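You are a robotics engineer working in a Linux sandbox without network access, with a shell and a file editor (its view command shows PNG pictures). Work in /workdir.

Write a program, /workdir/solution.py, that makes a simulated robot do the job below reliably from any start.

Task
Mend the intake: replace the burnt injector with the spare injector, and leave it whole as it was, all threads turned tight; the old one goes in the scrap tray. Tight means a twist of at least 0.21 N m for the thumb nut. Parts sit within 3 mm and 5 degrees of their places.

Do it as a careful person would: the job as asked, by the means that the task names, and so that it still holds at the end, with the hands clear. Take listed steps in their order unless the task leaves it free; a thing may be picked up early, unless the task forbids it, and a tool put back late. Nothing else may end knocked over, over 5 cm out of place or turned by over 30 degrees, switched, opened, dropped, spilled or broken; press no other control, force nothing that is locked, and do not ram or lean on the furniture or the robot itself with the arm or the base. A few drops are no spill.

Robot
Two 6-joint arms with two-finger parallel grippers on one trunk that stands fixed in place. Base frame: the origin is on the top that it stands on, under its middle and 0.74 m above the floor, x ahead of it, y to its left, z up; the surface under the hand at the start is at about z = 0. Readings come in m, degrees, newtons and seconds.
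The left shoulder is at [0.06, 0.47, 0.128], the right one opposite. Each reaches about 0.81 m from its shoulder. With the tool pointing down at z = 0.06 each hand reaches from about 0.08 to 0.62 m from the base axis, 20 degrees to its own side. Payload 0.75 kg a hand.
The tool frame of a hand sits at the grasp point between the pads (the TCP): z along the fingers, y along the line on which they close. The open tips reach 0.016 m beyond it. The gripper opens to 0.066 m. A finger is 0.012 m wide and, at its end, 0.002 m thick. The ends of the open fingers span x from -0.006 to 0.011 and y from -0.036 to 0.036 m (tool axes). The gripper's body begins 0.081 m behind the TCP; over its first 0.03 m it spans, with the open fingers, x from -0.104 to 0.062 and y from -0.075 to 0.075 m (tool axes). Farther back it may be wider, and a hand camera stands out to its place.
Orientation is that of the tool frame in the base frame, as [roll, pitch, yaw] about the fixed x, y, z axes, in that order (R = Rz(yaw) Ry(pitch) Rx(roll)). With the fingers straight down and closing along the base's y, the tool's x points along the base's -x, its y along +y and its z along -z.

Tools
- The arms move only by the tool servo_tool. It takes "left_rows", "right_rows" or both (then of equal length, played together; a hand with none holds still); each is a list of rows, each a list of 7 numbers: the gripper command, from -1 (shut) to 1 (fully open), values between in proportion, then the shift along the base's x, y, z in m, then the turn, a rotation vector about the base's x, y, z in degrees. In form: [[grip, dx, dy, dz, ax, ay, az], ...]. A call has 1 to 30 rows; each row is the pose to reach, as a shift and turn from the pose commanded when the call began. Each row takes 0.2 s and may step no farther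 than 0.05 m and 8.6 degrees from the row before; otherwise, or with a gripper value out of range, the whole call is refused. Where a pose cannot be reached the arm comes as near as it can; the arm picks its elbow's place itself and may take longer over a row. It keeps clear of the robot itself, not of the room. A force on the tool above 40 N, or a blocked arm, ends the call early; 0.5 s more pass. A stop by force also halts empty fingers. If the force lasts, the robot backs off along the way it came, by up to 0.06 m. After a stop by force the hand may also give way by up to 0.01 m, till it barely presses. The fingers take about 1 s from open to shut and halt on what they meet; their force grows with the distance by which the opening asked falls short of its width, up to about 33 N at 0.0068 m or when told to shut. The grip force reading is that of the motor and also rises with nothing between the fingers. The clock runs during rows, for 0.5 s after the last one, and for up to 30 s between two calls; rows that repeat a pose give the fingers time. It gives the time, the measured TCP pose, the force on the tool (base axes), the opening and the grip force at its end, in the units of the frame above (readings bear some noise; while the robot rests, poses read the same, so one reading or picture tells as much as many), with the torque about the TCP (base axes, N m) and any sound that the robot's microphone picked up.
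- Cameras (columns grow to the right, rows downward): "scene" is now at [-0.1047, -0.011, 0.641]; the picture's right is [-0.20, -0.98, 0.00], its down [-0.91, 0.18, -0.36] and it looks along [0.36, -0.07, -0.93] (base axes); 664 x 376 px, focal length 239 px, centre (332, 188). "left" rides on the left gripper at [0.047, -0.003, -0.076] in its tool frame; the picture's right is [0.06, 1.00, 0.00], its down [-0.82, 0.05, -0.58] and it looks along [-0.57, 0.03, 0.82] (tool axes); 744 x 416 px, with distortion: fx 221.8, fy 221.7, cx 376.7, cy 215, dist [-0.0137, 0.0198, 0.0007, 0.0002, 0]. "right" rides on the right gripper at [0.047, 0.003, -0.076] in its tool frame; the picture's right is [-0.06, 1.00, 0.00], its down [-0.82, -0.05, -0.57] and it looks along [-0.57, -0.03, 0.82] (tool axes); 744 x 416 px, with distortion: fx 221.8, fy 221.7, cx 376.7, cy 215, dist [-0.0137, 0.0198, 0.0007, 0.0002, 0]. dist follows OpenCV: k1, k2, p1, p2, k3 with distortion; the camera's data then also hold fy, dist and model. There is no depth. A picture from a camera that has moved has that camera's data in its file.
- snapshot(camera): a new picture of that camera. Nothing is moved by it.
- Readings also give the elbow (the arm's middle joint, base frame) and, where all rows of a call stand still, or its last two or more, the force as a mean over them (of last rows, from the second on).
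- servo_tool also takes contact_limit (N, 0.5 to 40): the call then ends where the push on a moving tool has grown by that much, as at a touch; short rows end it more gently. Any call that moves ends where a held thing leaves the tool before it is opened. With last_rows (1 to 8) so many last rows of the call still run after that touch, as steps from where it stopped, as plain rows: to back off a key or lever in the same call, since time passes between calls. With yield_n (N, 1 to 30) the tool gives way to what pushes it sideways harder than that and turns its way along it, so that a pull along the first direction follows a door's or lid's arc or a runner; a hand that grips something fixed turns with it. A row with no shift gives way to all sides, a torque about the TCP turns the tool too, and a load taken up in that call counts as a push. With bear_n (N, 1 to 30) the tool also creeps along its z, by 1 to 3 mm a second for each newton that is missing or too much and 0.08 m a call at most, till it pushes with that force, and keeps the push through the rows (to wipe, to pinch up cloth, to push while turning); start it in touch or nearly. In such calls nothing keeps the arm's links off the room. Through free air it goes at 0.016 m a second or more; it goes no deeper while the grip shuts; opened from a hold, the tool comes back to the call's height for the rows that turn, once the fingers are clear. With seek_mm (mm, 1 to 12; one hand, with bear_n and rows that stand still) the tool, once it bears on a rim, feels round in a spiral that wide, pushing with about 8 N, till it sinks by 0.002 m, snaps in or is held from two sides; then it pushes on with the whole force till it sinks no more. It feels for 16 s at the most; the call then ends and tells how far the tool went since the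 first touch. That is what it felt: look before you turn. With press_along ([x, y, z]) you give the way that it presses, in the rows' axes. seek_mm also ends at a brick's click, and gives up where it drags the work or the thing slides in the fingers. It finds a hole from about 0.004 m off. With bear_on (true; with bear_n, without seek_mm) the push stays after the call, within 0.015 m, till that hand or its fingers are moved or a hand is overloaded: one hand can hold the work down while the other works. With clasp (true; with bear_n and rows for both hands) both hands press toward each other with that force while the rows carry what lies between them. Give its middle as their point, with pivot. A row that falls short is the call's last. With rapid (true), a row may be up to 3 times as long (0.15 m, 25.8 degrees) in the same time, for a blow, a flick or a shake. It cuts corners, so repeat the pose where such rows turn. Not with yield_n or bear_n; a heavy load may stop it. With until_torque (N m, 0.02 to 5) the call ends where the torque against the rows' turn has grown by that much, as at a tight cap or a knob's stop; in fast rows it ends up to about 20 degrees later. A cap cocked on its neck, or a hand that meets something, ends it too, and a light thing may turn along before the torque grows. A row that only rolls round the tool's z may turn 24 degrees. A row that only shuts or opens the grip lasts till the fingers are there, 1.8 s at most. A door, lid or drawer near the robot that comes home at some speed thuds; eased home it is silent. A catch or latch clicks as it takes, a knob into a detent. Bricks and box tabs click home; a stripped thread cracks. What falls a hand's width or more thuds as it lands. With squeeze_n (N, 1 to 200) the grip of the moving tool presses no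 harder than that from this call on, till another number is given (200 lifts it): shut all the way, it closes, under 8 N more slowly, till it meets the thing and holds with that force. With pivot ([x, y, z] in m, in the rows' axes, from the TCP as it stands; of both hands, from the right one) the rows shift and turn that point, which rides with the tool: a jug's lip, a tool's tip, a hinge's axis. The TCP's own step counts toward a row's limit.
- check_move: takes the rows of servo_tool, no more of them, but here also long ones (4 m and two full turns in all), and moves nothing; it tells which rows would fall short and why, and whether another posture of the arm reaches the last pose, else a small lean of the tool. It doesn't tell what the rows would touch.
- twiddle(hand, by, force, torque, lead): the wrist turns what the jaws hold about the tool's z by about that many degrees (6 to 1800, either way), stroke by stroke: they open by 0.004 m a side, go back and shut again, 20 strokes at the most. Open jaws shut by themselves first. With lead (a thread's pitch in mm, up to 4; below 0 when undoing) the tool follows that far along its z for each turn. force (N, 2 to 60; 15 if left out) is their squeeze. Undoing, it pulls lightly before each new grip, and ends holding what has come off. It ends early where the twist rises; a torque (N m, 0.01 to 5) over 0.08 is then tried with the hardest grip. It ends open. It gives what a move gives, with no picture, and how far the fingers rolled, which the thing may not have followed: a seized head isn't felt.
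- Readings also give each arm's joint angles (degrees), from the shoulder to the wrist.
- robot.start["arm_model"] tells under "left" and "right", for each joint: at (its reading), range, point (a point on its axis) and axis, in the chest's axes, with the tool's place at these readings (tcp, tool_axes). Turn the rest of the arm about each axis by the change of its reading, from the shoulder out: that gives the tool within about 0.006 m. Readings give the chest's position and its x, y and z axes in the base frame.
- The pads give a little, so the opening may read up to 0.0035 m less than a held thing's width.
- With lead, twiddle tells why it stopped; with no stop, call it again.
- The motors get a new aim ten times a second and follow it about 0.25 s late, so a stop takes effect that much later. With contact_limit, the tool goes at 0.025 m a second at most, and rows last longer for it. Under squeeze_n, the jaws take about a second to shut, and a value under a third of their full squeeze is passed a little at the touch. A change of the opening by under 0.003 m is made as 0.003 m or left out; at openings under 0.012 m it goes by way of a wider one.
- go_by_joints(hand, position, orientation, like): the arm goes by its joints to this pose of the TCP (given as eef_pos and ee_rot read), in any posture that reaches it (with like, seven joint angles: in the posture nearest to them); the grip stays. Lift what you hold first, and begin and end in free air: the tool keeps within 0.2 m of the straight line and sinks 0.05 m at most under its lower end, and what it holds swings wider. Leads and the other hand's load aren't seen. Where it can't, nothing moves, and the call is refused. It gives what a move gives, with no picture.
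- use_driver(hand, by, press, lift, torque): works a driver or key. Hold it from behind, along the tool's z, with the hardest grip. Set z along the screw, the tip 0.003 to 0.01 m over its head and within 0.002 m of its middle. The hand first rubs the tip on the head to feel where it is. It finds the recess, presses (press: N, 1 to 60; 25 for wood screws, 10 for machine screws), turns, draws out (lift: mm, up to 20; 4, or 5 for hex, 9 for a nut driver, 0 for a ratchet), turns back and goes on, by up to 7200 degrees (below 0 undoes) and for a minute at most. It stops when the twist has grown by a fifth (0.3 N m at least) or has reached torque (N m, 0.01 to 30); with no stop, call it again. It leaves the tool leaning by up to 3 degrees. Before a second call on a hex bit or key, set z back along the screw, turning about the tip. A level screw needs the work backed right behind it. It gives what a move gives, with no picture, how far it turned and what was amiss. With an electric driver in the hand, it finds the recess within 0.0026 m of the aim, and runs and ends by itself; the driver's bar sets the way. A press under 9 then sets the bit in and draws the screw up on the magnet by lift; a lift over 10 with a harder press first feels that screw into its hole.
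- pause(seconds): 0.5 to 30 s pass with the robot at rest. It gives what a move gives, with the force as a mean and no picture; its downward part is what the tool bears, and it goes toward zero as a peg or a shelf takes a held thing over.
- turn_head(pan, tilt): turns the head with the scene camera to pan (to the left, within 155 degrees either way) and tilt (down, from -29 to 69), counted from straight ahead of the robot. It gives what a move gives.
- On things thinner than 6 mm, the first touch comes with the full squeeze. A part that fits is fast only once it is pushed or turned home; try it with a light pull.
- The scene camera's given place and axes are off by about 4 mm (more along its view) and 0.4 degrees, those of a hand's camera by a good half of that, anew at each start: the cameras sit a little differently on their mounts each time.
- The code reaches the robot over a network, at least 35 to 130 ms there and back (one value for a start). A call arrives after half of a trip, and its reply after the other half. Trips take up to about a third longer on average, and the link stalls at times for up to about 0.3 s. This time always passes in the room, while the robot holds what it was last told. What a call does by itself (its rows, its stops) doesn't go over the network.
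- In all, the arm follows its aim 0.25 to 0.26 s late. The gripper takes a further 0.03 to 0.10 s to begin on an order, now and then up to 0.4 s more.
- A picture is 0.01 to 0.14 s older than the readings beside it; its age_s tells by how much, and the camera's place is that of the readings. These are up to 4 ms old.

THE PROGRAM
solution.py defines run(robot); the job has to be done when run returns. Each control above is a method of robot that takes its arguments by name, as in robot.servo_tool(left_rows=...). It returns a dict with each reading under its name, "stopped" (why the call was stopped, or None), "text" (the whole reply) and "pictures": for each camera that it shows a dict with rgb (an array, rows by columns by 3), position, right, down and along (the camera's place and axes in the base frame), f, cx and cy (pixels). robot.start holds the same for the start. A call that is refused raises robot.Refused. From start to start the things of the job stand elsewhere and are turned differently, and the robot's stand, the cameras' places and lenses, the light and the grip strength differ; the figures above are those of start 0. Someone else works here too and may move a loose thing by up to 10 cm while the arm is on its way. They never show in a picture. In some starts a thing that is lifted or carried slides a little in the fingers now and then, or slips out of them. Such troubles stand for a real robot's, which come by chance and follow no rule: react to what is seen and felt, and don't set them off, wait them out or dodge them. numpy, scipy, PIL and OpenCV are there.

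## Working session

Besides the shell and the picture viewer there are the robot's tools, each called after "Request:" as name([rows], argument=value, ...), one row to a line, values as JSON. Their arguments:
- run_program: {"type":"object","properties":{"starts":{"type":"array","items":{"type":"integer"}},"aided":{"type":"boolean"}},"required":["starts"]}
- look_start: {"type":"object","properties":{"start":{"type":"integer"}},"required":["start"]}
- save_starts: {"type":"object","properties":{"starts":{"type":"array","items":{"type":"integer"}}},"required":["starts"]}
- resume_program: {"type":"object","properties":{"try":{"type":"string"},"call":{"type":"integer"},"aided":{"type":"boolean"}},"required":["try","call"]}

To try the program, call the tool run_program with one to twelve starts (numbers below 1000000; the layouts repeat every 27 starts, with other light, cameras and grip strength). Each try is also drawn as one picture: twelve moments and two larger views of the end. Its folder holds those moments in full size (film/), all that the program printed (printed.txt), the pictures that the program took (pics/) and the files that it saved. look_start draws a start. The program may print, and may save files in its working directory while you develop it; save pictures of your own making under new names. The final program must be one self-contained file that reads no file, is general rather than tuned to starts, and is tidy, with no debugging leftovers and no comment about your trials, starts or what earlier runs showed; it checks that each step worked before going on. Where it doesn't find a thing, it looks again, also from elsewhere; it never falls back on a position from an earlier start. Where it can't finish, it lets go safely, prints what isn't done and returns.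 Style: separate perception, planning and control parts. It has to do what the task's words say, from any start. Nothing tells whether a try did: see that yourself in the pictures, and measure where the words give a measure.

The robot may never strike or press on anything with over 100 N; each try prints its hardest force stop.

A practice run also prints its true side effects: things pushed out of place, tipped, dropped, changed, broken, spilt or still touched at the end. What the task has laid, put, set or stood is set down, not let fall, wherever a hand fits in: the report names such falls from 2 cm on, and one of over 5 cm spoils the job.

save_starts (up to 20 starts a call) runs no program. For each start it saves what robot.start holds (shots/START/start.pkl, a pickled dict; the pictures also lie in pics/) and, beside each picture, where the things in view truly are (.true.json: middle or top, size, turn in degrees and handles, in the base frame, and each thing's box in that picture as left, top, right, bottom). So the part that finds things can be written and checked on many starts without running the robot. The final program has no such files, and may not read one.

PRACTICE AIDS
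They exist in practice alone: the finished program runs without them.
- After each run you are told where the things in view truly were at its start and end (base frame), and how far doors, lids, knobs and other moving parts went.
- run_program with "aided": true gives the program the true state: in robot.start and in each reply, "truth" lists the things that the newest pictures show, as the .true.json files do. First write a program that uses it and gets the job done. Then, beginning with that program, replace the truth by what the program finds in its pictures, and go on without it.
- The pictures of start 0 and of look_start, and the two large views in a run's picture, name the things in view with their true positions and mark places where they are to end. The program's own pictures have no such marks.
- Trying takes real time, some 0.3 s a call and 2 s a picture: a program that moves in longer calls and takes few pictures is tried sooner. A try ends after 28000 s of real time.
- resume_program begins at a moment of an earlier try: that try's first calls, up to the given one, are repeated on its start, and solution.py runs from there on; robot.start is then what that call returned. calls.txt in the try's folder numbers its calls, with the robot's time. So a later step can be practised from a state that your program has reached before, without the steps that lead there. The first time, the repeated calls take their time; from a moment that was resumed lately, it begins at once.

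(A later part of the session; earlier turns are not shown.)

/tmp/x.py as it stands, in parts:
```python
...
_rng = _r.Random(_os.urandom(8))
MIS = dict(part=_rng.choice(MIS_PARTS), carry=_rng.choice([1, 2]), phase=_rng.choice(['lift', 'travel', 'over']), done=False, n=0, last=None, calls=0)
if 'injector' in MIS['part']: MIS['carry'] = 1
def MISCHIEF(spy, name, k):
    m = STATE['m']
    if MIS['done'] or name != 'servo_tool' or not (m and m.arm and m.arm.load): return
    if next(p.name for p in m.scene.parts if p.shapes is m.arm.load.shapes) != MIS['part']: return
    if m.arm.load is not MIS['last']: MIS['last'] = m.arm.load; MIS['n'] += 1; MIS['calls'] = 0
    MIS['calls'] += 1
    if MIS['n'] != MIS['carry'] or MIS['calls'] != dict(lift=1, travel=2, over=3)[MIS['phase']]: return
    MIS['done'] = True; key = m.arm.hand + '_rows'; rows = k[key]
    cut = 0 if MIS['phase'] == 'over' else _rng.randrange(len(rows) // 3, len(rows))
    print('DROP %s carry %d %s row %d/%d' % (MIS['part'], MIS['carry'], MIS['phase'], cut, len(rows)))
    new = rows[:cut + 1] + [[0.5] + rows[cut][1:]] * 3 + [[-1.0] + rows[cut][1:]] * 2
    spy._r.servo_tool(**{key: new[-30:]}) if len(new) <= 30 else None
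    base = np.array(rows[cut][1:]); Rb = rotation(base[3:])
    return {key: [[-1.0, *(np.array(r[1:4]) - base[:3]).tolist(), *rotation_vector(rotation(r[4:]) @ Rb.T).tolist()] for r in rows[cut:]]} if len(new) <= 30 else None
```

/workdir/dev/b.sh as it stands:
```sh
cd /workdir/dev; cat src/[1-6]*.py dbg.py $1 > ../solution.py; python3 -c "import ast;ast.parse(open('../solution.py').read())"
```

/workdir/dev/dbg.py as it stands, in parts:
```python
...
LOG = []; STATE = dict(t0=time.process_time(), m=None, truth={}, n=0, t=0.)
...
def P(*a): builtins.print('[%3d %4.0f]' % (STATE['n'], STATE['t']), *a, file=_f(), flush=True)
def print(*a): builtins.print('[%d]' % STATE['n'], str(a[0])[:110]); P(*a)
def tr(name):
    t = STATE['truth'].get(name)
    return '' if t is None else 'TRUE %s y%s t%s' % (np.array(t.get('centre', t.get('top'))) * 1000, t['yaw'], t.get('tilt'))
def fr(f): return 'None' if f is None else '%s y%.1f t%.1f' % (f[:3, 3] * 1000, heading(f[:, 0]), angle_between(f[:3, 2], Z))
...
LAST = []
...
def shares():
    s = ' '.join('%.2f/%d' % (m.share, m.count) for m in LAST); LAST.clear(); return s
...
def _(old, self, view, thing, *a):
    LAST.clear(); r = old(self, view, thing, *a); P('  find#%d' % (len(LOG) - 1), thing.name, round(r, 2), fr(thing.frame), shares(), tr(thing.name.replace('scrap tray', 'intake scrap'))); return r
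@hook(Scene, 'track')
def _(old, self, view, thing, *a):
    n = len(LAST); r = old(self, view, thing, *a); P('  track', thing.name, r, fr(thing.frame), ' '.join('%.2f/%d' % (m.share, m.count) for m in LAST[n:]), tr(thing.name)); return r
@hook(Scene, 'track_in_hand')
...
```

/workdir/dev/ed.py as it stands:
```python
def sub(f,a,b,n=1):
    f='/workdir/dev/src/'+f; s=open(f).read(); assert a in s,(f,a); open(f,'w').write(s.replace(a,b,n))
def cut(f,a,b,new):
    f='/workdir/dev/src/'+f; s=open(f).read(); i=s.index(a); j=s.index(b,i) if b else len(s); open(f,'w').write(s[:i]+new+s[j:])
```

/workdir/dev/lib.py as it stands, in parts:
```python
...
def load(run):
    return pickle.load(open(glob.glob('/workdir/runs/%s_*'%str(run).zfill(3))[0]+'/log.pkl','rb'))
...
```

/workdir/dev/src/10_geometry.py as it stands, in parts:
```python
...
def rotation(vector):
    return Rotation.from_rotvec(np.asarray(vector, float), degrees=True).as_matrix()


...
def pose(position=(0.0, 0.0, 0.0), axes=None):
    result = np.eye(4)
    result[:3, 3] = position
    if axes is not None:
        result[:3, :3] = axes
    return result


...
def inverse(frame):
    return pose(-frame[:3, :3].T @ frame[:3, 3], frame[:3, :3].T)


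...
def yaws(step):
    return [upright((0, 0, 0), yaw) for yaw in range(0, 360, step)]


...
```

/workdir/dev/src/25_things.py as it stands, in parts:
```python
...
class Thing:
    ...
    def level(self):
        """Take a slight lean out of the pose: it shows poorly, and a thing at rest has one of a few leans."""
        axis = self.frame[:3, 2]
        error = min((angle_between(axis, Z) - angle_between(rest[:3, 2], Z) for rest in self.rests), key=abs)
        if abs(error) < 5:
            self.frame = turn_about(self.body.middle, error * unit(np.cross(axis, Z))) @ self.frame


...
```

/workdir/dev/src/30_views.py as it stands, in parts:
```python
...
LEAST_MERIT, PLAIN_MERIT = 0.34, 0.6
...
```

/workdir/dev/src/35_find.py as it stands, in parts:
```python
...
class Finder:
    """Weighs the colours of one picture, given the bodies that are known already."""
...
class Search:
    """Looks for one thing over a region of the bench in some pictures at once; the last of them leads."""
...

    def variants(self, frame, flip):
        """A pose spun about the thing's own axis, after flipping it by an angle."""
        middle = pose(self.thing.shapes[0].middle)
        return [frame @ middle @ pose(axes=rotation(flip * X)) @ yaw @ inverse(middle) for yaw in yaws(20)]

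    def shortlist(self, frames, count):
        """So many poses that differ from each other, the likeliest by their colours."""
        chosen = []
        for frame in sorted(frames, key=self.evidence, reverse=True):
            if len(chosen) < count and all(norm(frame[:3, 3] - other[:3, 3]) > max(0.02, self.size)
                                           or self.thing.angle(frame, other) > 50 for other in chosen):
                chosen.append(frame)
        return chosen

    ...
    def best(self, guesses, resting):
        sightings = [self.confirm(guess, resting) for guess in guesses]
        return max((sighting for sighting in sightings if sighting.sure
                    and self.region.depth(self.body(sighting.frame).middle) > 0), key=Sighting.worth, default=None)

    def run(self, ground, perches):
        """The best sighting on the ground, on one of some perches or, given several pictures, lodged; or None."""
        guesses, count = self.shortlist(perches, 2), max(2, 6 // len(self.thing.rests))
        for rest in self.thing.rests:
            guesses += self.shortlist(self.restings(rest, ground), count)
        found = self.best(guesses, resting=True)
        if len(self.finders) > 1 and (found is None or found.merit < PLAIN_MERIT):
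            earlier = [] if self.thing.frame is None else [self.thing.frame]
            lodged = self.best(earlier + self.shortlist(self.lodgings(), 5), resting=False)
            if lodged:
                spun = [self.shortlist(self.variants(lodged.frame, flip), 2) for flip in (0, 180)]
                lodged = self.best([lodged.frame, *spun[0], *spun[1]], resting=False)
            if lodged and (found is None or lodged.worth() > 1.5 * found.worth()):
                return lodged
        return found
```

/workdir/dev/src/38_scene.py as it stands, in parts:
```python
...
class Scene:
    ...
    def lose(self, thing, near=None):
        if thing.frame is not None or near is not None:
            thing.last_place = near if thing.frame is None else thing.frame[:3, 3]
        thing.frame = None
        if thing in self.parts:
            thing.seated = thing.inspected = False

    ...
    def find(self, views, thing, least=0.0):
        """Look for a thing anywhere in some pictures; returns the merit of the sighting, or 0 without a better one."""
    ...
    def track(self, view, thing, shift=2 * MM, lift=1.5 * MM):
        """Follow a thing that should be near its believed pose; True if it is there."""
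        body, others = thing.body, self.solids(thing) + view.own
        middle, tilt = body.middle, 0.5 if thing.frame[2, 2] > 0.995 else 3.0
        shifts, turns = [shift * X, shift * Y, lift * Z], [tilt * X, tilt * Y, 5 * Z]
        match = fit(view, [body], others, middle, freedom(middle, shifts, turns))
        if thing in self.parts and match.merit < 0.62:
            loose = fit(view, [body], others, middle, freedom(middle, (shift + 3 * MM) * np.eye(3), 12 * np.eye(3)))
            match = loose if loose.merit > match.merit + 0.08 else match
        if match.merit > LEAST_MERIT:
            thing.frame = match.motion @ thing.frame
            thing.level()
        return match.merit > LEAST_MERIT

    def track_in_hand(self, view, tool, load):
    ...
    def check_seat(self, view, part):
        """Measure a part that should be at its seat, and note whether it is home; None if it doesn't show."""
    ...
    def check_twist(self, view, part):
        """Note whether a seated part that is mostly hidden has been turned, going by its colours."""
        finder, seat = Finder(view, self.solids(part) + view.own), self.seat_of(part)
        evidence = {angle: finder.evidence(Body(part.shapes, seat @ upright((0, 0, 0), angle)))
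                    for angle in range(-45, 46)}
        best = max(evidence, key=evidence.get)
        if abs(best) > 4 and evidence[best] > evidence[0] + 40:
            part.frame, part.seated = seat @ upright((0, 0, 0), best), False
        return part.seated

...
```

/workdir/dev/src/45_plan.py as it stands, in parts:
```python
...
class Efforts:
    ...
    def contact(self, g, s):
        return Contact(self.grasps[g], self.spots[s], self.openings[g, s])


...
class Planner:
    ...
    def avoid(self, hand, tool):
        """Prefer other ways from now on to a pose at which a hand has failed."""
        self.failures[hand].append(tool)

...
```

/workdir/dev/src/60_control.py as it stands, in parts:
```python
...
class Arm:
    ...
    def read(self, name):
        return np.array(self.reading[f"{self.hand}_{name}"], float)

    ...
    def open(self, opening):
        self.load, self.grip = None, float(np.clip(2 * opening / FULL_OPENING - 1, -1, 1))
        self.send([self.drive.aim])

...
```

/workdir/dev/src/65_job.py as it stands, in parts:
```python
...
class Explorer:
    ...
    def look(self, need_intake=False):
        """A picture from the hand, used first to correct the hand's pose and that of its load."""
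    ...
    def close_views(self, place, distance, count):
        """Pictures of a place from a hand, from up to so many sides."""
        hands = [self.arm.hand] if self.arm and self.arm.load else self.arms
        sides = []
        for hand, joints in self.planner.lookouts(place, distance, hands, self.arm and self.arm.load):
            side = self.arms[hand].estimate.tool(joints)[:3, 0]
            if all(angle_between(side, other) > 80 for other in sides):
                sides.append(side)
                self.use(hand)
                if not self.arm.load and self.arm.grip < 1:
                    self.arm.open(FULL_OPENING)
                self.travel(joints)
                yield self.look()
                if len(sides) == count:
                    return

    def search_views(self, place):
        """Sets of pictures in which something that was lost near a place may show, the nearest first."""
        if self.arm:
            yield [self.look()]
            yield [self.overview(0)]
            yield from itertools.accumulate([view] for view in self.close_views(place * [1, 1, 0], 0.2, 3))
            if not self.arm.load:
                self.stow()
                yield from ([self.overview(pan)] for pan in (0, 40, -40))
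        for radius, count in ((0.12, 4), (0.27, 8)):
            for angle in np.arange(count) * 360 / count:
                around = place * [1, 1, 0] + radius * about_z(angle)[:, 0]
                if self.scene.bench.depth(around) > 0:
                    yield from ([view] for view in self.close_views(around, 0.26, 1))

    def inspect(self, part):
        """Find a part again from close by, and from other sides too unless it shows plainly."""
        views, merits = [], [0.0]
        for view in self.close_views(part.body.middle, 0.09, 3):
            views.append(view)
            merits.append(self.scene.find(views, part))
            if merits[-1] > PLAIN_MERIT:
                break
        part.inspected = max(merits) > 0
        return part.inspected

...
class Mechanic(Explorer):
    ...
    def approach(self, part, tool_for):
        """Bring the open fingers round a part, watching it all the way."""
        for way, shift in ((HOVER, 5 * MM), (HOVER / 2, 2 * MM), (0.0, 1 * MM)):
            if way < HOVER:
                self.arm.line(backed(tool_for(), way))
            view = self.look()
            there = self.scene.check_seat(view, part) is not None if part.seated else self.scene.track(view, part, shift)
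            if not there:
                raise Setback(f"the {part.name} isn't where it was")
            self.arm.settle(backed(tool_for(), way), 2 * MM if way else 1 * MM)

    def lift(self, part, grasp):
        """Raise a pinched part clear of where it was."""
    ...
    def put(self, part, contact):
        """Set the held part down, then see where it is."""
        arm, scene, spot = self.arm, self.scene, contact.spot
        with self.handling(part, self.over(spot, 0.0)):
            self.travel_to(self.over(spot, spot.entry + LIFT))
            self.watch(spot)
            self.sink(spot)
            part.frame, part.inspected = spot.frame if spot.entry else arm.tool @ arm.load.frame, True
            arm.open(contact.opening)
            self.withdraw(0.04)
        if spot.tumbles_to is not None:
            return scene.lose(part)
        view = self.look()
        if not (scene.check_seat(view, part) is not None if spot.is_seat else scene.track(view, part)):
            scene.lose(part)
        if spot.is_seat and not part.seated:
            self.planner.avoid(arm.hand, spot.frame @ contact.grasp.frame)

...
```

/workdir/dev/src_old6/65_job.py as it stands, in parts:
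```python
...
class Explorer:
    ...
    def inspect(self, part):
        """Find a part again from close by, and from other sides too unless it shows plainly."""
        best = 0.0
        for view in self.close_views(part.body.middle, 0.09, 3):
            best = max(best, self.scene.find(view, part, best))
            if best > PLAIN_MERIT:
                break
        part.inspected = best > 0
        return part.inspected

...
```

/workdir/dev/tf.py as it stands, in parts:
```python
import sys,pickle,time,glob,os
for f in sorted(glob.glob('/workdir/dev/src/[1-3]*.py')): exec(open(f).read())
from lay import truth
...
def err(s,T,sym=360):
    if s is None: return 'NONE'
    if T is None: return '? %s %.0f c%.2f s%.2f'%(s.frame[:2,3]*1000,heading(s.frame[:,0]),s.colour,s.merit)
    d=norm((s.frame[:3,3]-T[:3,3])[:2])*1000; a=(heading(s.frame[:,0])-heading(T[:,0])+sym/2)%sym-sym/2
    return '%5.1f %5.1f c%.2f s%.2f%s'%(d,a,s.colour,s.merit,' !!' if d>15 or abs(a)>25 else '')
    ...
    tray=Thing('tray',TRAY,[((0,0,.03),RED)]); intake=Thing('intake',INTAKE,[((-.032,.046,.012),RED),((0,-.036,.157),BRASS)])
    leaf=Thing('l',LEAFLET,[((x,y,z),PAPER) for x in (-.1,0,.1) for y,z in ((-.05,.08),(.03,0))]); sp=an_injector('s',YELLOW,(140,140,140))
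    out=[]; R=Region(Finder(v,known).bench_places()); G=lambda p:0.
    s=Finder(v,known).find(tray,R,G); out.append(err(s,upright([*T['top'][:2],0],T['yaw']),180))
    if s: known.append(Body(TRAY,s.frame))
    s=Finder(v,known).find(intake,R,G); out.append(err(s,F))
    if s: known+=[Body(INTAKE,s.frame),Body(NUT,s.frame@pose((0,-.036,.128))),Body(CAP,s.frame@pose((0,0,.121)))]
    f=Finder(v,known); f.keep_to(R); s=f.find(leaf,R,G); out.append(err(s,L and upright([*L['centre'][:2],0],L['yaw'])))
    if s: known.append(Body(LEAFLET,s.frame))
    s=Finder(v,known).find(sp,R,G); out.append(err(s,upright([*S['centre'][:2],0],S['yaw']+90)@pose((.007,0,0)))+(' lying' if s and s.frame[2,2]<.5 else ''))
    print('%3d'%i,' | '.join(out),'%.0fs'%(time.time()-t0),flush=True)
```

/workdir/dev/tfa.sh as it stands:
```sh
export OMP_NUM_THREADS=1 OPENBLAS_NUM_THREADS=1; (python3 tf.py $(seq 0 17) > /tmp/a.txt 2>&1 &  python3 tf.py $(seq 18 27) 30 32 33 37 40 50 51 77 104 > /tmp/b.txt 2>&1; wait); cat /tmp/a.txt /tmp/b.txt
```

```bash
cd /workdir/dev && cat > /tmp/e.py <<'EOF'
import sys; sys.path.insert(0,'/workdir/dev')
from ed import *
sub('35_find.py','''                spun = [self.shortlist(self.variants(lodged.frame, flip), 2) for flip in (0, 180)]
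                lodged = self.best([lodged.frame, *spun[0], *spun[1]], resting=False)
''','''                lodged = self.best([self.spun(lodged.frame, flip) for flip in (0, 180)], resting=False)
''')
cut('35_find.py','    def variants(self','    def shortlist','''    def spun(self, frame, flip):
        """A pose flipped by an angle, and spun about the thing's own axis to where its colours fit best."""
        middle = pose(self.thing.shapes[0].middle)
        flipped = frame @ middle @ pose(axes=rotation(flip * X))
        return max((flipped @ yaw @ inverse(middle) for yaw in yaws(10)), key=self.evidence)

''')
sub('38_scene.py','for angle in range(-45, 46)}','for angle in range(-180, 180)}')
sub('38_scene.py','''True if it is there."""
        body, others = thing.body''','''returns the merit, or 0 if it isn't there."""
        body, others = thing.body''')
sub('38_scene.py','''        if match.merit > LEAST_MERIT:
            thing.frame = match.motion @ thing.frame
            thing.level()
        return match.merit > LEAST_MERIT
''','''        if match.merit < LEAST_MERIT:
            return 0.0
        thing.frame = match.motion @ thing.frame
        thing.level()
        return match.merit
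''')
sub('38_scene.py','match.merit < 0.62:','match.merit < PLAIN_MERIT:')
sub('65_job.py','''        view = self.look()
        if not (scene.check_seat(view, part) is not None if spot.is_seat else scene.track(view, part)):
            scene.lose(part)
        if spot.is_seat and not part.seated:
            self.planner.avoid(arm.hand, spot.frame @ contact.grasp.frame)
''','''        view = self.look()
        if not spot.is_seat:
            part.inspected = scene.track(view, part) > PLAIN_MERIT
        elif not scene.check_seat(view, part):
            part.inspected = False
            self.planner.avoid(arm.hand, spot.frame @ contact.grasp.frame)
''')
sub('65_job.py','''            part.frame, part.inspected = spot.frame if spot.entry else arm.tool @ arm.load.frame, True
''','''            part.frame = spot.frame if spot.entry else arm.tool @ arm.load.frame
''')
EOF
python3 /tmp/e.py; python3 - <<'EOF'
s=open('/workdir/dev/tf.py').read()
s=s.replace("Finder(v,known).find(tray,R,G)","Search(tray,[Finder(v,known)],R).run(G,[])").replace("Finder(v,known).find(intake,R,G)","Search(intake,[Finder(v,known)],R).run(G,[])").replace("f.find(leaf,R,G)","Search(leaf,[f],R).run(G,[])").replace("Finder(v,known).find(sp,R,G)","Search(sp,[Finder(v,known)],R).run(G,[])").replace("(140,140,140)","(165,165,165)").replace("c%.2f ","").replace("s.colour,","")
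open('/workdir/dev/tf.py','w').write(s)
EOF
export OMP_NUM_THREADS=1; (timeout 500 python3 tl.py 028_start79:spare:33,34,35/36,37,38/39,40,41/42,43,44 > /tmp/a.txt 2>&1 & timeout 500 python3 tl.py 028_start79:spare:45,46,47/48,49,50/51,52,53/54,55,56/57,58,59 > /tmp/b.txt 2>&1; wait); cat /tmp/a.txt /tmp/b.txt | grep " L "; grep -h -E "^\[.*  track (thumb|fuel|burnt|spare)" ../runs/026*/dbg.txt -B2 | grep -A2 "press" | grep -c track
```

```text
start79 34 spare R 0.41/171 L 0.51/2675 L 0.58/2992 -> [143.  25.  76.] t63 TRUE [137.  24.  77.] 67 13s
start79 35 spare R - L 0.60/3966 L 0.60/3943 -> [143.  25.  77.] t65 TRUE [137.  24.  77.] 67 20s
start79 37 spare R - L 0.45/1153 L 0.60/1574 -> [144.  24.  77.] t67 TRUE [137.  24.  77.] 67 12s
start79 40 spare R - L 0.35/2410 L - -> [121.  28.  22.] t90 TRUE [137.  24.  77.] 67 16s
start79 41 spare R - L 0.62/4865 L 0.59/5229 -> [143.  25.  76.] t67 TRUE [137.  24.  77.] 67 19s
start79 43 spare R - L 0.48/2381 L 0.59/2320 -> [146.  29.  63.] t68 TRUE [137.  24.  77.] 67 16s
start79 44 spare R - L 0.61/4273 L 0.60/4244 -> [143.  26.  76.] t69 TRUE [137.  24.  77.] 67 20s
start79 46 spare R - L 0.47/4175 L 0.50/4617 -> [143.  25.  76.] t68 TRUE [137.  24.  77.] 67 14s
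start79 47 spare R 0.38/208 L 0.55/5204 L 0.53/5141 -> [143.  25.  75.] t64 TRUE [137.  24.  77.] 67 22s
start79 49 spare R - L 0.49/1188 L 0.68/1440 -> [147.  29.  62.] t70 TRUE [137.  24.  77.] 67 13s
start79 52 spare R - L 0.43/2666 L 0.50/3118 -> [143.  25.  76.] t68 TRUE [137.  24.  77.] 67 13s
start79 53 spare R - L 0.54/3992 L 0.54/3982 -> [143.  25.  77.] t66 TRUE [137.  24.  77.] 67 17s
start79 55 spare R - L 0.52/276 L - -> [137.  46.  22.] t90 TRUE [137.  24.  77.] 67 11s
start79 56 spare R 0.34/219 L 0.44/3560 L 0.56/4260 -> [144.  26.  75.] t66 TRUE [137.  24.  77.] 67 20s
80
```

```bash
cd /workdir/dev && sh tfa.sh
```

```text
  0   3.4  -0.3 s0.91 |   2.5  -0.2 s0.67 |   4.1  -0.6 s0.82 |   0.3  -8.3 s0.76 13s
  1   1.6  -0.3 s0.81 |   0.8  -0.1 s0.70 |   2.4  -0.2 s0.68 |   1.9  -3.3 s0.70 11s
  2   7.1  -0.1 s0.89 |   6.7  -0.1 s0.62 |   7.5   0.2 s0.49 |   6.4  -3.8 s0.66 14s
  3   8.2   0.2 s0.95 |   8.7  -0.1 s0.56 |   8.8  -0.1 s0.81 |  16.8  -1.4 s0.44 !! 10s
  4   4.7  -0.2 s0.75 |   2.8  -0.2 s0.68 |   4.3  -0.5 s0.90 |   1.6  -0.9 s0.73 11s
  5   5.1  -0.1 s0.96 |   5.5  -0.0 s0.67 |   4.9  -0.3 s0.78 |   7.8  10.8 s0.63 10s
  6   5.2  -0.3 s0.76 |   3.5  -0.3 s0.55 |   5.0  -0.5 s0.77 |   1.2   3.8 s0.65 13s
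  7   2.5  -0.2 s0.93 |   1.1   0.1 s0.71 |   2.3  -0.1 s0.83 |   0.4  -0.5 s0.71 15s
  8  10.0  -0.0 s0.90 |  10.0  -0.2 s0.65 |  10.8  -0.0 s0.74 |  10.3  -1.7 s0.77 14s
  9  10.3  -0.1 s0.76 |   8.1   0.1 s0.69 |   8.9  -0.4 s0.94 |   8.1  -0.8 s0.69 14s
 10   5.9   0.1 s0.90 |   6.8   0.8 s0.61 | ? [-198.    81.8] 89 s0.53 |   9.3  -1.2 s0.67 11s
 11   3.7  -0.2 s0.81 |   0.9  -0.4 s0.63 |   2.0  -0.5 s0.90 |   1.8   0.5 s0.63 13s
 12   7.8  -0.6 s0.71 |   2.8  -0.3 s0.61 |   3.4  -0.0 s0.59 |   2.0  -1.1 s0.66 15s
 13   5.9  -0.7 s0.90 |   5.7   0.1 s0.67 | ? [-273.5  153.8] 85 s0.73 |   6.0  -1.4 s0.69 12s
 14   7.9   0.3 s0.78 |   8.1   0.0 s0.66 |   9.0   0.3 s0.72 |  21.4 -101.2 s0.36 !! lying 13s
 15   4.4   0.3 s0.82 |   4.0   0.2 s0.69 |   3.1   0.6 s0.83 |   5.1  -3.2 s0.63 11s
 16   5.1  -0.3 s0.93 |   3.0  -0.4 s0.66 | ? [405.3  28.5] -106 s0.87 |  25.7 -104.0 s0.48 !! lying 11s
 17   3.4   0.2 s0.91 |   0.8   0.2 s0.69 |   3.0  -0.3 s0.70 |   0.5  -6.7 s0.77 13s
 18  10.2  -0.1 s0.92 |   9.1  -0.1 s0.71 |  10.4  -0.0 s0.88 |   8.7  -1.9 s0.76 14s
 19   1.5  -0.7 s0.76 |   1.5   0.0 s0.64 |   1.3  -0.0 s0.88 |   2.5  -2.8 s0.55 12s
 20   8.3  -0.5 s0.95 |   7.2  -0.1 s0.66 |   6.9  -0.3 s0.77 |   6.1  -2.0 s0.71 12s
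 21   2.8   0.2 s0.87 |   1.3  -0.0 s0.64 |   2.3  -0.1 s0.85 |   0.8   1.1 s0.70 11s
 22   8.4   0.3 s0.92 |   8.5  -0.2 s0.62 |   8.3  -0.7 s0.69 |   8.9   3.5 s0.65 14s
 23   8.4   0.2 s0.95 |   9.0  -0.2 s0.65 | ? [381.1 -16.7] -109 s0.94 |  31.1 -91.4 s0.75 !! lying 12s
 24   5.4  -0.3 s0.81 |   3.0  -0.3 s0.59 | ? [431.5  -0.4] -80 s0.53 |   5.0   5.3 s0.62 14s
 25  14.1  -0.3 s0.76 |  10.4  -0.1 s0.64 |  10.6  -1.0 s0.82 |  11.5   1.4 s0.67 15s
 26   3.6  -0.3 s0.77 |   3.9  -0.1 s0.62 |   3.2   0.7 s0.84 |   3.6  -7.9 s0.70 13s
 27   1.7  -0.2 s0.94 |   2.6  -0.2 s0.69 |   3.4  -0.2 s0.92 |   3.5  -5.6 s0.75 13s
 30   6.3   0.3 s0.93 |   4.0   0.1 s0.68 |   3.7   0.3 s0.59 | NONE 11s
 32   4.0  -0.1 s0.97 |   5.2   0.0 s0.57 |   6.2  -0.1 s0.88 |   5.5  13.5 s0.58 12s
 33   4.2  -0.2 s0.86 |   3.1  -0.2 s0.61 |   3.2  -0.1 s0.69 |  39.8 -115.2 s0.56 !! lying 14s
 37   4.8  -0.2 s0.87 |   1.8   0.3 s0.66 | ? [-203.1   74.7] 87 s0.77 |   1.5  -2.4 s0.77 12s
 40   6.3  -0.6 s0.87 |   7.3   0.3 s0.62 | ? [-268.5  152.9] 85 s0.76 |   7.0  -2.4 s0.76 13s
 50   9.3   0.5 s0.83 |   4.0  -0.3 s0.63 | ? [374.7 -15.7] -109 s0.78 |  31.1 -93.1 s0.72 !! lying 13s
 51   6.4  -0.1 s0.86 |   2.8  -0.2 s0.62 | ? [429.3   1.4] -79 s0.70 |  51.6 165.6 s0.48 !! lying 12s
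 77   3.0   0.3 s0.93 |   3.9  -0.2 s0.54 | ? [379.3 -23.5] -109 s0.67 |  28.3 -90.8 s0.79 !! lying 13s
104   4.4   0.2 s0.95 |   4.9  -0.3 s0.73 | ? [377.6 -19.1] -109 s0.88 |  29.5 -91.8 s0.73 !! lying 14s
```

```bash
cd /workdir/dev && cat > /tmp/e.py <<'EOF'
import sys; sys.path.insert(0,'/workdir/dev')
from ed import *
sub('65_job.py','''        """Pictures of a place from a hand, from up to so many sides."""''','''        """Sets of pictures of a place from the hands: from up to so many sides, one by one and then all together."""''')
sub('65_job.py','''        sides = []
''','''        sides, views = [], []
''')
sub('65_job.py','''                yield self.look()
                if len(sides) == count:
                    return
''','''                views.append(self.look())
                yield views[-1:]
                if len(views) == count:
                    break
        if len(views) > 1:
            yield views
''')
sub('65_job.py','''itertools.accumulate([view] for view in self.close_views(place * [1, 1, 0], 0.2, 3))''','''self.close_views(place * [1, 1, 0], 0.2, 3)''')
sub('65_job.py','''([view] for view in self.close_views(around, 0.26, 1))''','''self.close_views(around, 0.26, 1)''')
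cut('65_job.py','        views, merits = [], [0.0]','        return part.inspected','''        best = 0.0
        for views in self.close_views(part.body.middle, 0.09, 3):
            best = max(best, self.scene.find(views, part, best if len(views) == 1 else 0.0))
            if best > PLAIN_MERIT:
                break
        part.inspected = best > 0
''')
s=open('/workdir/dev/dbg.py').read()
s=s.replace("P('  find#%d' % (len(LOG) - 1), thing.name, round(r, 2), fr(thing.frame), shares(), tr(","P('  find#%d' % (len(LOG) - 1), thing.name, round(r, 2), 'x%d' % len(view), fr(thing.frame), LAST.clear() or '', tr(").replace("P('  track', thing.name, r, ","P('  track', thing.name, round(r, 2), ")
open('/workdir/dev/dbg.py','w').write(s)
s=open('/workdir/dev/mis.py').read()
s=s.replace("phase=_rng.choice(['lift', 'travel', 'over'])","phase=_rng.choice(globals().get('MIS_PHASES', ['lift', 'travel', 'over']))").replace("travel=2,","travel=2, near=2,")
s=s.replace("    print('DROP","    if MIS['phase'] == 'near': cut = max(0, len(rows) - _rng.randint(2, 4)) if MIS['carry'] == 2 or 'spare' in MIS['part'] else min(len(rows) - 1, _rng.randint(1, 4))\n    print('DROP")
open('/workdir/dev/mis.py','w').write(s)
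EOF
python3 /tmp/e.py; (echo "MIS_PARTS=['burnt injector','spare injector','fuel cap','thumb nut']; MIS_PHASES=['near']"; cat mis.py) > /tmp/x.py; sh b.sh /tmp/x.py
```

```text
(no output)
```

Request:
run_program(starts=[73,78,79,86,80,81,82,85,87,88,89,90], aided=true)

```text
start 73: the program ran to its end; ended at 683 s after 365 calls; force stops 0; side effects: none; picture: runs/030_start73/film.png
truly, at the start (base frame, m): spare injector middle [0.147, 0.202, 0.034], turned -52.0 degrees; fuel cap middle [0.12, 0.045, 0.133], turned -90.0 degrees; thumb nut middle [0.12, 0.014, 0.143], turned -90.0 degrees; burnt injector middle [0.113, 0.05, 0.1], turned -90.0 degrees; intake scrap top [0.038, -0.206, 0.004], turned -121.0 degrees; injector change leaflet middle [0.389, 0.095, 0.133], turned -77.0 degrees; scrap tray middle [0.038, -0.206, 0.023], turned -121.0 degrees
truly, at the end (base frame, m): spare injector middle [0.113, 0.05, 0.1], turned -90.0 degrees; fuel cap middle [0.12, 0.046, 0.133], turned -90.0 degrees; thumb nut middle [0.019, -0.058, 0.012], turned 24.0 degrees; burnt injector middle [0.05, -0.248, 0.013], turned -25.0 degrees; intake scrap top [0.034, -0.212, 0.004], turned -121.0 degrees
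[247] DROP thumb nut carry 2 near row 10/12
[250] Setback while trying to fit the thumb nut: the part slipped out of the fingers.
[270] Setback while trying to fit the thumb nut: the arm fell short.
[274] Setback while trying to fit the thumb nut: the arm fell short.
[276] Setback while trying to fit the thumb nut: the arm fell short.
[278] Setback while trying to fit the thumb nut: the arm fell short.
[295] Setback while trying to fit the thumb nut: the arm fell short.
[311] Setback while trying to fit the thumb nut: the arm fell short.
[332] Setback while trying to fit the thumb nut: the arm fell short.
[352] Setback while trying to fit the thumb nut: the arm fell short.
[361] Setback while trying to fit the thumb nut: the arm fell short.
[361] Stopped: could not fit the thumb nut. Not done: turn the thumb nut on tight.

start 78: the program ran to its end; ended at 614 s after 397 calls; force stops 0; side effects: none; picture: runs/030_start78/film.png
truly, at the start (base frame, m): spare injector middle [0.104, 0.109, 0.037], turned -109.0 degrees; fuel cap middle [0.12, -0.055, 0.133], turned -90.0 degrees; thumb nut middle [0.12, -0.086, 0.143], turned -90.0 degrees; burnt injector middle [0.113, -0.05, 0.1], turned -90.0 degrees; intake scrap top [0.023, -0.224, 0.004], turned -75.0 degrees; scrap tray middle [0.023, -0.224, 0.023], turned -75.0 degrees
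truly, at the end (base frame, m): spare injector middle [0.113, -0.05, 0.1], turned -90.0 degrees; fuel cap middle [0.12, -0.055, 0.133], turned -90.0 degrees; thumb nut middle [0.12, -0.086, 0.143], turned -54.0 degrees; burnt injector middle [0.015, -0.226, 0.038], turned -74.0 degrees; intake scrap top [0.023, -0.224, 0.004], turned -75.0 degrees
[156] DROP spare injector carry 1 near row 7/10
[159] Setback while trying to fit the spare injector: the part slipped out of the fingers.
[177] Setback while trying to fit the spare injector: the part slipped out of the fingers.
[394] The intake is mended.

start 79: the program ran to its end; ended at 637 s after 391 calls; force stops 0; side effects: none; picture: runs/030_start79/film.png
truly, at the start (base frame, m): spare injector middle [-0.001, 0.251, 0.034], turned 164.0 degrees; fuel cap middle [0.12, 0.045, 0.133], turned -90.0 degrees; thumb nut middle [0.12, 0.014, 0.143], turned -90.0 degrees; burnt injector middle [0.113, 0.05, 0.1], turned -90.0 degrees; intake scrap top [0.173, -0.251, 0.004], turned -59.0 degrees; injector change leaflet middle [0.296, 0.114, 0.133], turned -87.0 degrees; scrap tray middle [0.173, -0.251, 0.023], turned -59.0 degrees
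truly, at the end (base frame, m): spare injector middle [0.113, 0.05, 0.1], turned -90.0 degrees; fuel cap middle [0.12, 0.044, 0.133], turned -90.0 degrees; thumb nut middle [0.12, 0.014, 0.143], turned -66.0 degrees; burnt injector middle [0.167, -0.247, 0.038], turned -119.0 degrees; intake scrap top [0.173, -0.251, 0.004], turned -59.0 degrees; scrap tray middle [0.173, -0.251, 0.023], turned -59.0 degrees
[111] DROP fuel cap carry 1 near row 2/13
[114] Setback while trying to set the fuel cap aside: the part slipped out of the fingers.
[388] The intake is mended.

start 86: the program ran to its end; ended at 722 s after 265 calls; force stops 0; side effects: none; picture: runs/030_start86/film.png
truly, at the start (base frame, m): spare injector middle [0.346, -0.319, 0.034], turned 99.0 degrees; fuel cap middle [0.38, -0.145, 0.133], turned 90.0 degrees; thumb nut middle [0.38, -0.114, 0.143], turned 90.0 degrees; burnt injector middle [0.387, -0.15, 0.1], turned 90.0 degrees; intake scrap top [0.404, 0.162, 0.004], turned 101.0 degrees; injector change leaflet middle [0.194, -0.148, 0.133], turned 87.0 degrees; scrap tray middle [0.404, 0.162, 0.023], turned 101.0 degrees
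truly, at the end (base frame, m): spare injector middle [0.372, -0.285, 0.023], turned -15.0 degrees; fuel cap middle [0.462, -0.359, 0.012], turned 44.0 degrees; thumb nut middle [0.46, -0.282, 0.016], turned 54.0 degrees; burnt injector middle [0.413, 0.163, 0.038], turned 101.0 degrees; intake scrap top [0.404, 0.162, 0.004], turned 101.0 degrees; injector change leaflet middle [0.194, -0.148, 0.133], turned 87.0 degrees
[196] DROP spare injector carry 1 near row 7/9
[199] Setback while trying to fit the spare injector: the part slipped out of the fingers.
[208] Setback while trying to fit the spare injector: no hand can take the spare injector.
[215] Setback while trying to fit the spare injector: no hand can take the spare injector.
[222] Setback while trying to fit the spare injector: no hand can take the spare injector.
[229] Setback while trying to fit the spare injector: no hand can take the spare injector.
[236] Setback while trying to fit the spare injector: no hand can take the spare injector.
[243] Setback while trying to fit the spare injector: no hand can take the spare injector.
[250] Setback while trying to fit the spare injector: no hand can take the spare injector.
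[256] Setback while trying to fit the spare injector: no hand can take the spare injector.
[263] Setback while trying to fit the spare injector: no hand can take the spare injector.
[263] Stopped: could not fit the spare injector. Not done: fit the spare injector and the fuel cap; turn the thumb n

start 80: the program ran to its end; ended at 616 s after 349 calls; force stops 0; side effects: none; picture: runs/030_start80/film.png
truly, at the start (base frame, m): spare injector middle [0.081, 0.156, 0.034], turned -138.0 degrees; fuel cap middle [0.12, 0.045, 0.133], turned -90.0 degrees; thumb nut middle [0.12, 0.014, 0.143], turned -90.0 degrees; burnt injector middle [0.113, 0.05, 0.1], turned -90.0 degrees; intake scrap top [0.217, -0.246, 0.004], turned -81.0 degrees; injector change leaflet middle [0.389, 0.109, 0.133], turned -88.0 degrees; scrap tray middle [0.217, -0.246, 0.023], turned -81.0 degrees
truly, at the end (base frame, m): spare injector middle [0.113, 0.05, 0.1], turned -90.0 degrees; fuel cap middle [0.12, 0.044, 0.133], turned -91.0 degrees; thumb nut middle [0.12, 0.014, 0.143], turned -76.0 degrees; burnt injector middle [0.211, -0.242, 0.038], turned -111.0 degrees; intake scrap top [0.217, -0.246, 0.004], turned -81.0 degrees; scrap tray middle [0.217, -0.246, 0.023], turned -81.0 degrees
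[110] DROP fuel cap carry 1 near row 4/13
[113] Setback while trying to set the fuel cap aside: the part slipped out of the fingers.
[346] The intake is mended.

start 81: the program ran to its end; ended at 646 s after 398 calls; force stops 0; side effects: none; picture: runs/030_start81/film.png
truly, at the start (base frame, m): spare injector middle [0.078, 0.173, 0.034], turned 44.0 degrees; fuel cap middle [0.12, 0.045, 0.133], turned -90.0 degrees; thumb nut middle [0.12, 0.014, 0.143], turned -90.0 degrees; burnt injector middle [0.113, 0.05, 0.1], turned -90.0 degrees; intake scrap top [0.122, -0.172, 0.004], turned -54.0 degrees; injector change leaflet middle [0.347, 0.033, 0.133], turned -90.0 degrees; scrap tray middle [0.122, -0.172, 0.023], turned -54.0 degrees
truly, at the end (base frame, m): spare injector middle [0.113, 0.05, 0.1], turned -90.0 degrees; fuel cap middle [0.12, 0.044, 0.133], turned -90.0 degrees; thumb nut middle [0.12, 0.014, 0.143], turned -97.0 degrees; burnt injector middle [0.113, -0.173, 0.038], turned -84.0 degrees; intake scrap top [0.122, -0.172, 0.004], turned -54.0 degrees
[191] DROP fuel cap carry 2 near row 17/19
[194] Setback while trying to fit the fuel cap: the part slipped out of the fingers.
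[395] The intake is mended.

start 82: the program ran to its end; ended at 512 s after 337 calls; force stops 0; side effects: none; picture: runs/030_start82/film.png
truly, at the start (base frame, m): spare injector middle [0.192, 0.141, 0.034], turned 30.0 degrees; fuel cap middle [0.12, 0.045, 0.133], turned -90.0 degrees; thumb nut middle [0.12, 0.014, 0.143], turned -90.0 degrees; burnt injector middle [0.113, 0.05, 0.1], turned -90.0 degrees; intake scrap top [0.219, -0.203, 0.004], turned -96.0 degrees; injector change leaflet middle [0.383, 0.138, 0.133], turned -75.0 degrees; scrap tray middle [0.219, -0.203, 0.023], turned -96.0 degrees
truly, at the end (base frame, m): spare injector middle [0.192, 0.141, 0.034], turned 30.0 degrees; fuel cap middle [0.281, -0.034, 0.012], turned -101.0 degrees; thumb nut middle [0.025, 0.202, 0.016], turned -89.0 degrees; burnt injector middle [0.404, -0.223, 0.009], turned 46.0 degrees; intake scrap top [0.219, -0.203, 0.004], turned -96.0 degrees; scrap tray middle [0.219, -0.203, 0.023], turned -96.0 degrees
[135] DROP burnt injector carry 1 near row 2/16
[138] Setback while trying to put the burnt injector in the tray: the part slipped out of the fingers.
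[153] Setback while trying to put the burnt injector in the tray: the fingers missed the burnt injector.
[223] Setback while trying to put the burnt injector in the tray: the fingers missed the burnt injector.
[335] Stopped: could not put the burnt injector in the tray. Not done: put the burnt injector in the tray; fit the s

start 85: the program ran to its end; ended at 711 s after 217 calls; force stops 0; side effects: intake burnt was dropped, not set down; picture: runs/030_start85/film.png
truly, at the start (base frame, m): spare injector middle [0.188, 0.178, 0.034], turned -153.0 degrees; fuel cap middle [0.12, 0.045, 0.133], turned -90.0 degrees; thumb nut middle [0.12, 0.014, 0.143], turned -90.0 degrees; burnt injector middle [0.113, 0.05, 0.1], turned -90.0 degrees; intake scrap top [0.179, -0.149, 0.004], turned -74.0 degrees; injector change leaflet middle [0.43, 0.01, 0.133], turned -106.0 degrees
truly, at the end (base frame, m): spare injector middle [0.188, 0.178, 0.034], turned -153.0 degrees; fuel cap middle [0.249, 0.12, 0.012], turned -89.0 degrees; thumb nut middle [0.25, 0.045, 0.016], turned -47.0 degrees; burnt injector middle [0.083, 0.018, 0.021], turned 47.0 degrees; intake scrap top [0.179, -0.149, 0.004], turned -74.0 degrees
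[145] DROP burnt injector carry 1 near row 3/16
[148] Setback while trying to put the burnt injector in the tray: the part slipped out of the fingers.
[159] Setback while trying to put the burnt injector in the tray: no hand can take the burnt injector.
[166] Setback while trying to put the burnt injector in the tray: no hand can take the burnt injector.
[173] Setback while trying to put the burnt injector in the tray: no hand can take the burnt injector.
[180] Setback while trying to put the burnt injector in the tray: no hand can take the burnt injector.
[187] Setback while trying to put the burnt injector in the tray: no hand can take the burnt injector.
[194] Setback while trying to put the burnt injector in the tray: no hand can take the burnt injector.
[201] Setback while trying to put the burnt injector in the tray: no hand can take the burnt injector.
[208] Setback while trying to put the burnt injector in the tray: no hand can take the burnt injector.
[215] Setback while trying to put the burnt injector in the tray: no hand can take the burnt injector.
[215] Stopped: could not put the burnt injector in the tray. Not done: put the burnt injector in the tray; fit the s

start 87: the program ran to its end; ended at 573 s after 368 calls; force stops 0; side effects: none; picture: runs/030_start87/film.png
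truly, at the start (base frame, m): spare injector middle [0.125, 0.224, 0.037], turned 12.0 degrees; fuel cap middle [0.12, -0.055, 0.133], turned -90.0 degrees; thumb nut middle [0.12, -0.086, 0.143], turned -90.0 degrees; burnt injector middle [0.113, -0.05, 0.1], turned -90.0 degrees; intake scrap top [0.045, -0.216, 0.004], turned -108.0 degrees; injector change leaflet middle [0.369, -0.101, 0.133], turned -76.0 degrees; scrap tray middle [0.045, -0.216, 0.023], turned -108.0 degrees
truly, at the end (base frame, m): spare injector middle [0.113, -0.05, 0.1], turned -87.0 degrees; fuel cap middle [0.12, -0.055, 0.133], turned -89.0 degrees; thumb nut middle [0.12, -0.086, 0.143], turned 95.0 degrees; burnt injector middle [0.037, -0.218, 0.038], turned -77.0 degrees; intake scrap top [0.045, -0.216, 0.004], turned -108.0 degrees
[227] DROP thumb nut carry 2 near row 6/9
[230] Setback while trying to fit the thumb nut: the part slipped out of the fingers.
[365] The intake is mended.

start 88: the program ran to its end; ended at 866 s after 641 calls; force stops 0; side effects: none; picture: runs/030_start88/film.png
truly, at the start (base frame, m): spare injector middle [0.136, 0.142, 0.034], turned -102.0 degrees; fuel cap middle [0.12, 0.045, 0.133], turned -90.0 degrees; thumb nut middle [0.12, 0.014, 0.143], turned -90.0 degrees; burnt injector middle [0.113, 0.05, 0.1], turned -90.0 degrees; intake scrap top [0.103, -0.255, 0.004], turned -58.0 degrees; injector change leaflet middle [0.342, -0.073, 0.133], turned -97.0 degrees; scrap tray middle [0.103, -0.255, 0.023], turned -58.0 degrees
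truly, at the end (base frame, m): spare injector middle [0.113, 0.05, 0.1], turned -90.0 degrees; fuel cap middle [0.12, 0.045, 0.133], turned -90.0 degrees; thumb nut middle [0.12, 0.014, 0.143], turned -87.0 degrees; burnt injector middle [0.112, -0.255, 0.038], turned 92.0 degrees; intake scrap top [0.105, -0.256, 0.004], turned -59.0 degrees
[140] DROP burnt injector carry 1 near row 4/20
[143] Setback while trying to put the burnt injector in the tray: the part slipped out of the fingers.
[270] Setback while trying to fit the thumb nut: the part slipped out of the fingers.
[311] Setback while trying to fit the thumb nut: the thumb nut isn't where it was.
[406] Setback while trying to fit the thumb nut: the part won't go down.
[465] Setback while trying to fit the thumb nut: the part won't go down.
[638] The intake is mended.

start 89: the program ran to its end; ended at 514 s after 334 calls; force stops 0; side effects: none; picture: runs/030_start89/film.png
truly, at the start (base frame, m): spare injector middle [0.072, 0.079, 0.034], turned 47.0 degrees; fuel cap middle [0.12, -0.005, 0.133], turned -90.0 degrees; thumb nut middle [0.12, -0.036, 0.143], turned -90.0 degrees; burnt injector middle [0.113, 0.0, 0.1], turned -90.0 degrees; intake scrap top [0.063, -0.166, 0.004], turned -79.0 degrees; injector change leaflet middle [0.324, 0.051, 0.133], turned -77.0 degrees; scrap tray middle [0.063, -0.166, 0.023], turned -79.0 degrees
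truly, at the end (base frame, m): spare injector middle [0.113, 0.0, 0.1], turned -90.0 degrees; fuel cap middle [0.12, -0.005, 0.133], turned -90.0 degrees; thumb nut middle [0.12, -0.036, 0.144], turned -73.0 degrees; burnt injector middle [0.055, -0.167, 0.038], turned -78.0 degrees; intake scrap top [0.063, -0.166, 0.004], turned -79.0 degrees
[160] DROP spare injector carry 1 near row 25/28
[332] The intake is mended.

start 90: the program ran to its end; ended at 589 s after 390 calls; force stops 0; side effects: none; picture: runs/030_start90/film.png
truly, at the start (base frame, m): spare injector middle [0.148, 0.172, 0.034], turned 131.0 degrees; fuel cap middle [0.12, 0.045, 0.133], turned -90.0 degrees; thumb nut middle [0.12, 0.014, 0.143], turned -90.0 degrees; burnt injector middle [0.113, 0.05, 0.1], turned -90.0 degrees; intake scrap top [0.169, -0.175, 0.004], turned -87.0 degrees; injector change leaflet middle [0.403, 0.099, 0.133], turned -96.0 degrees; scrap tray middle [0.169, -0.175, 0.023], turned -87.0 degrees
truly, at the end (base frame, m): spare injector middle [0.113, 0.05, 0.1], turned -90.0 degrees; fuel cap middle [0.12, 0.044, 0.133], turned -90.0 degrees; thumb nut middle [0.12, 0.014, 0.143], turned -147.0 degrees; burnt injector middle [0.161, -0.173, 0.038], turned -87.0 degrees; intake scrap top [0.169, -0.175, 0.004], turned -87.0 degrees
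[155] DROP burnt injector carry 1 near row 4/17
[158] Setback while trying to put the burnt injector in the tray: the part slipped out of the fingers.
[227] Setback while trying to fit the fuel cap: the fuel cap isn't where it was.
[387] The intake is mended.
```

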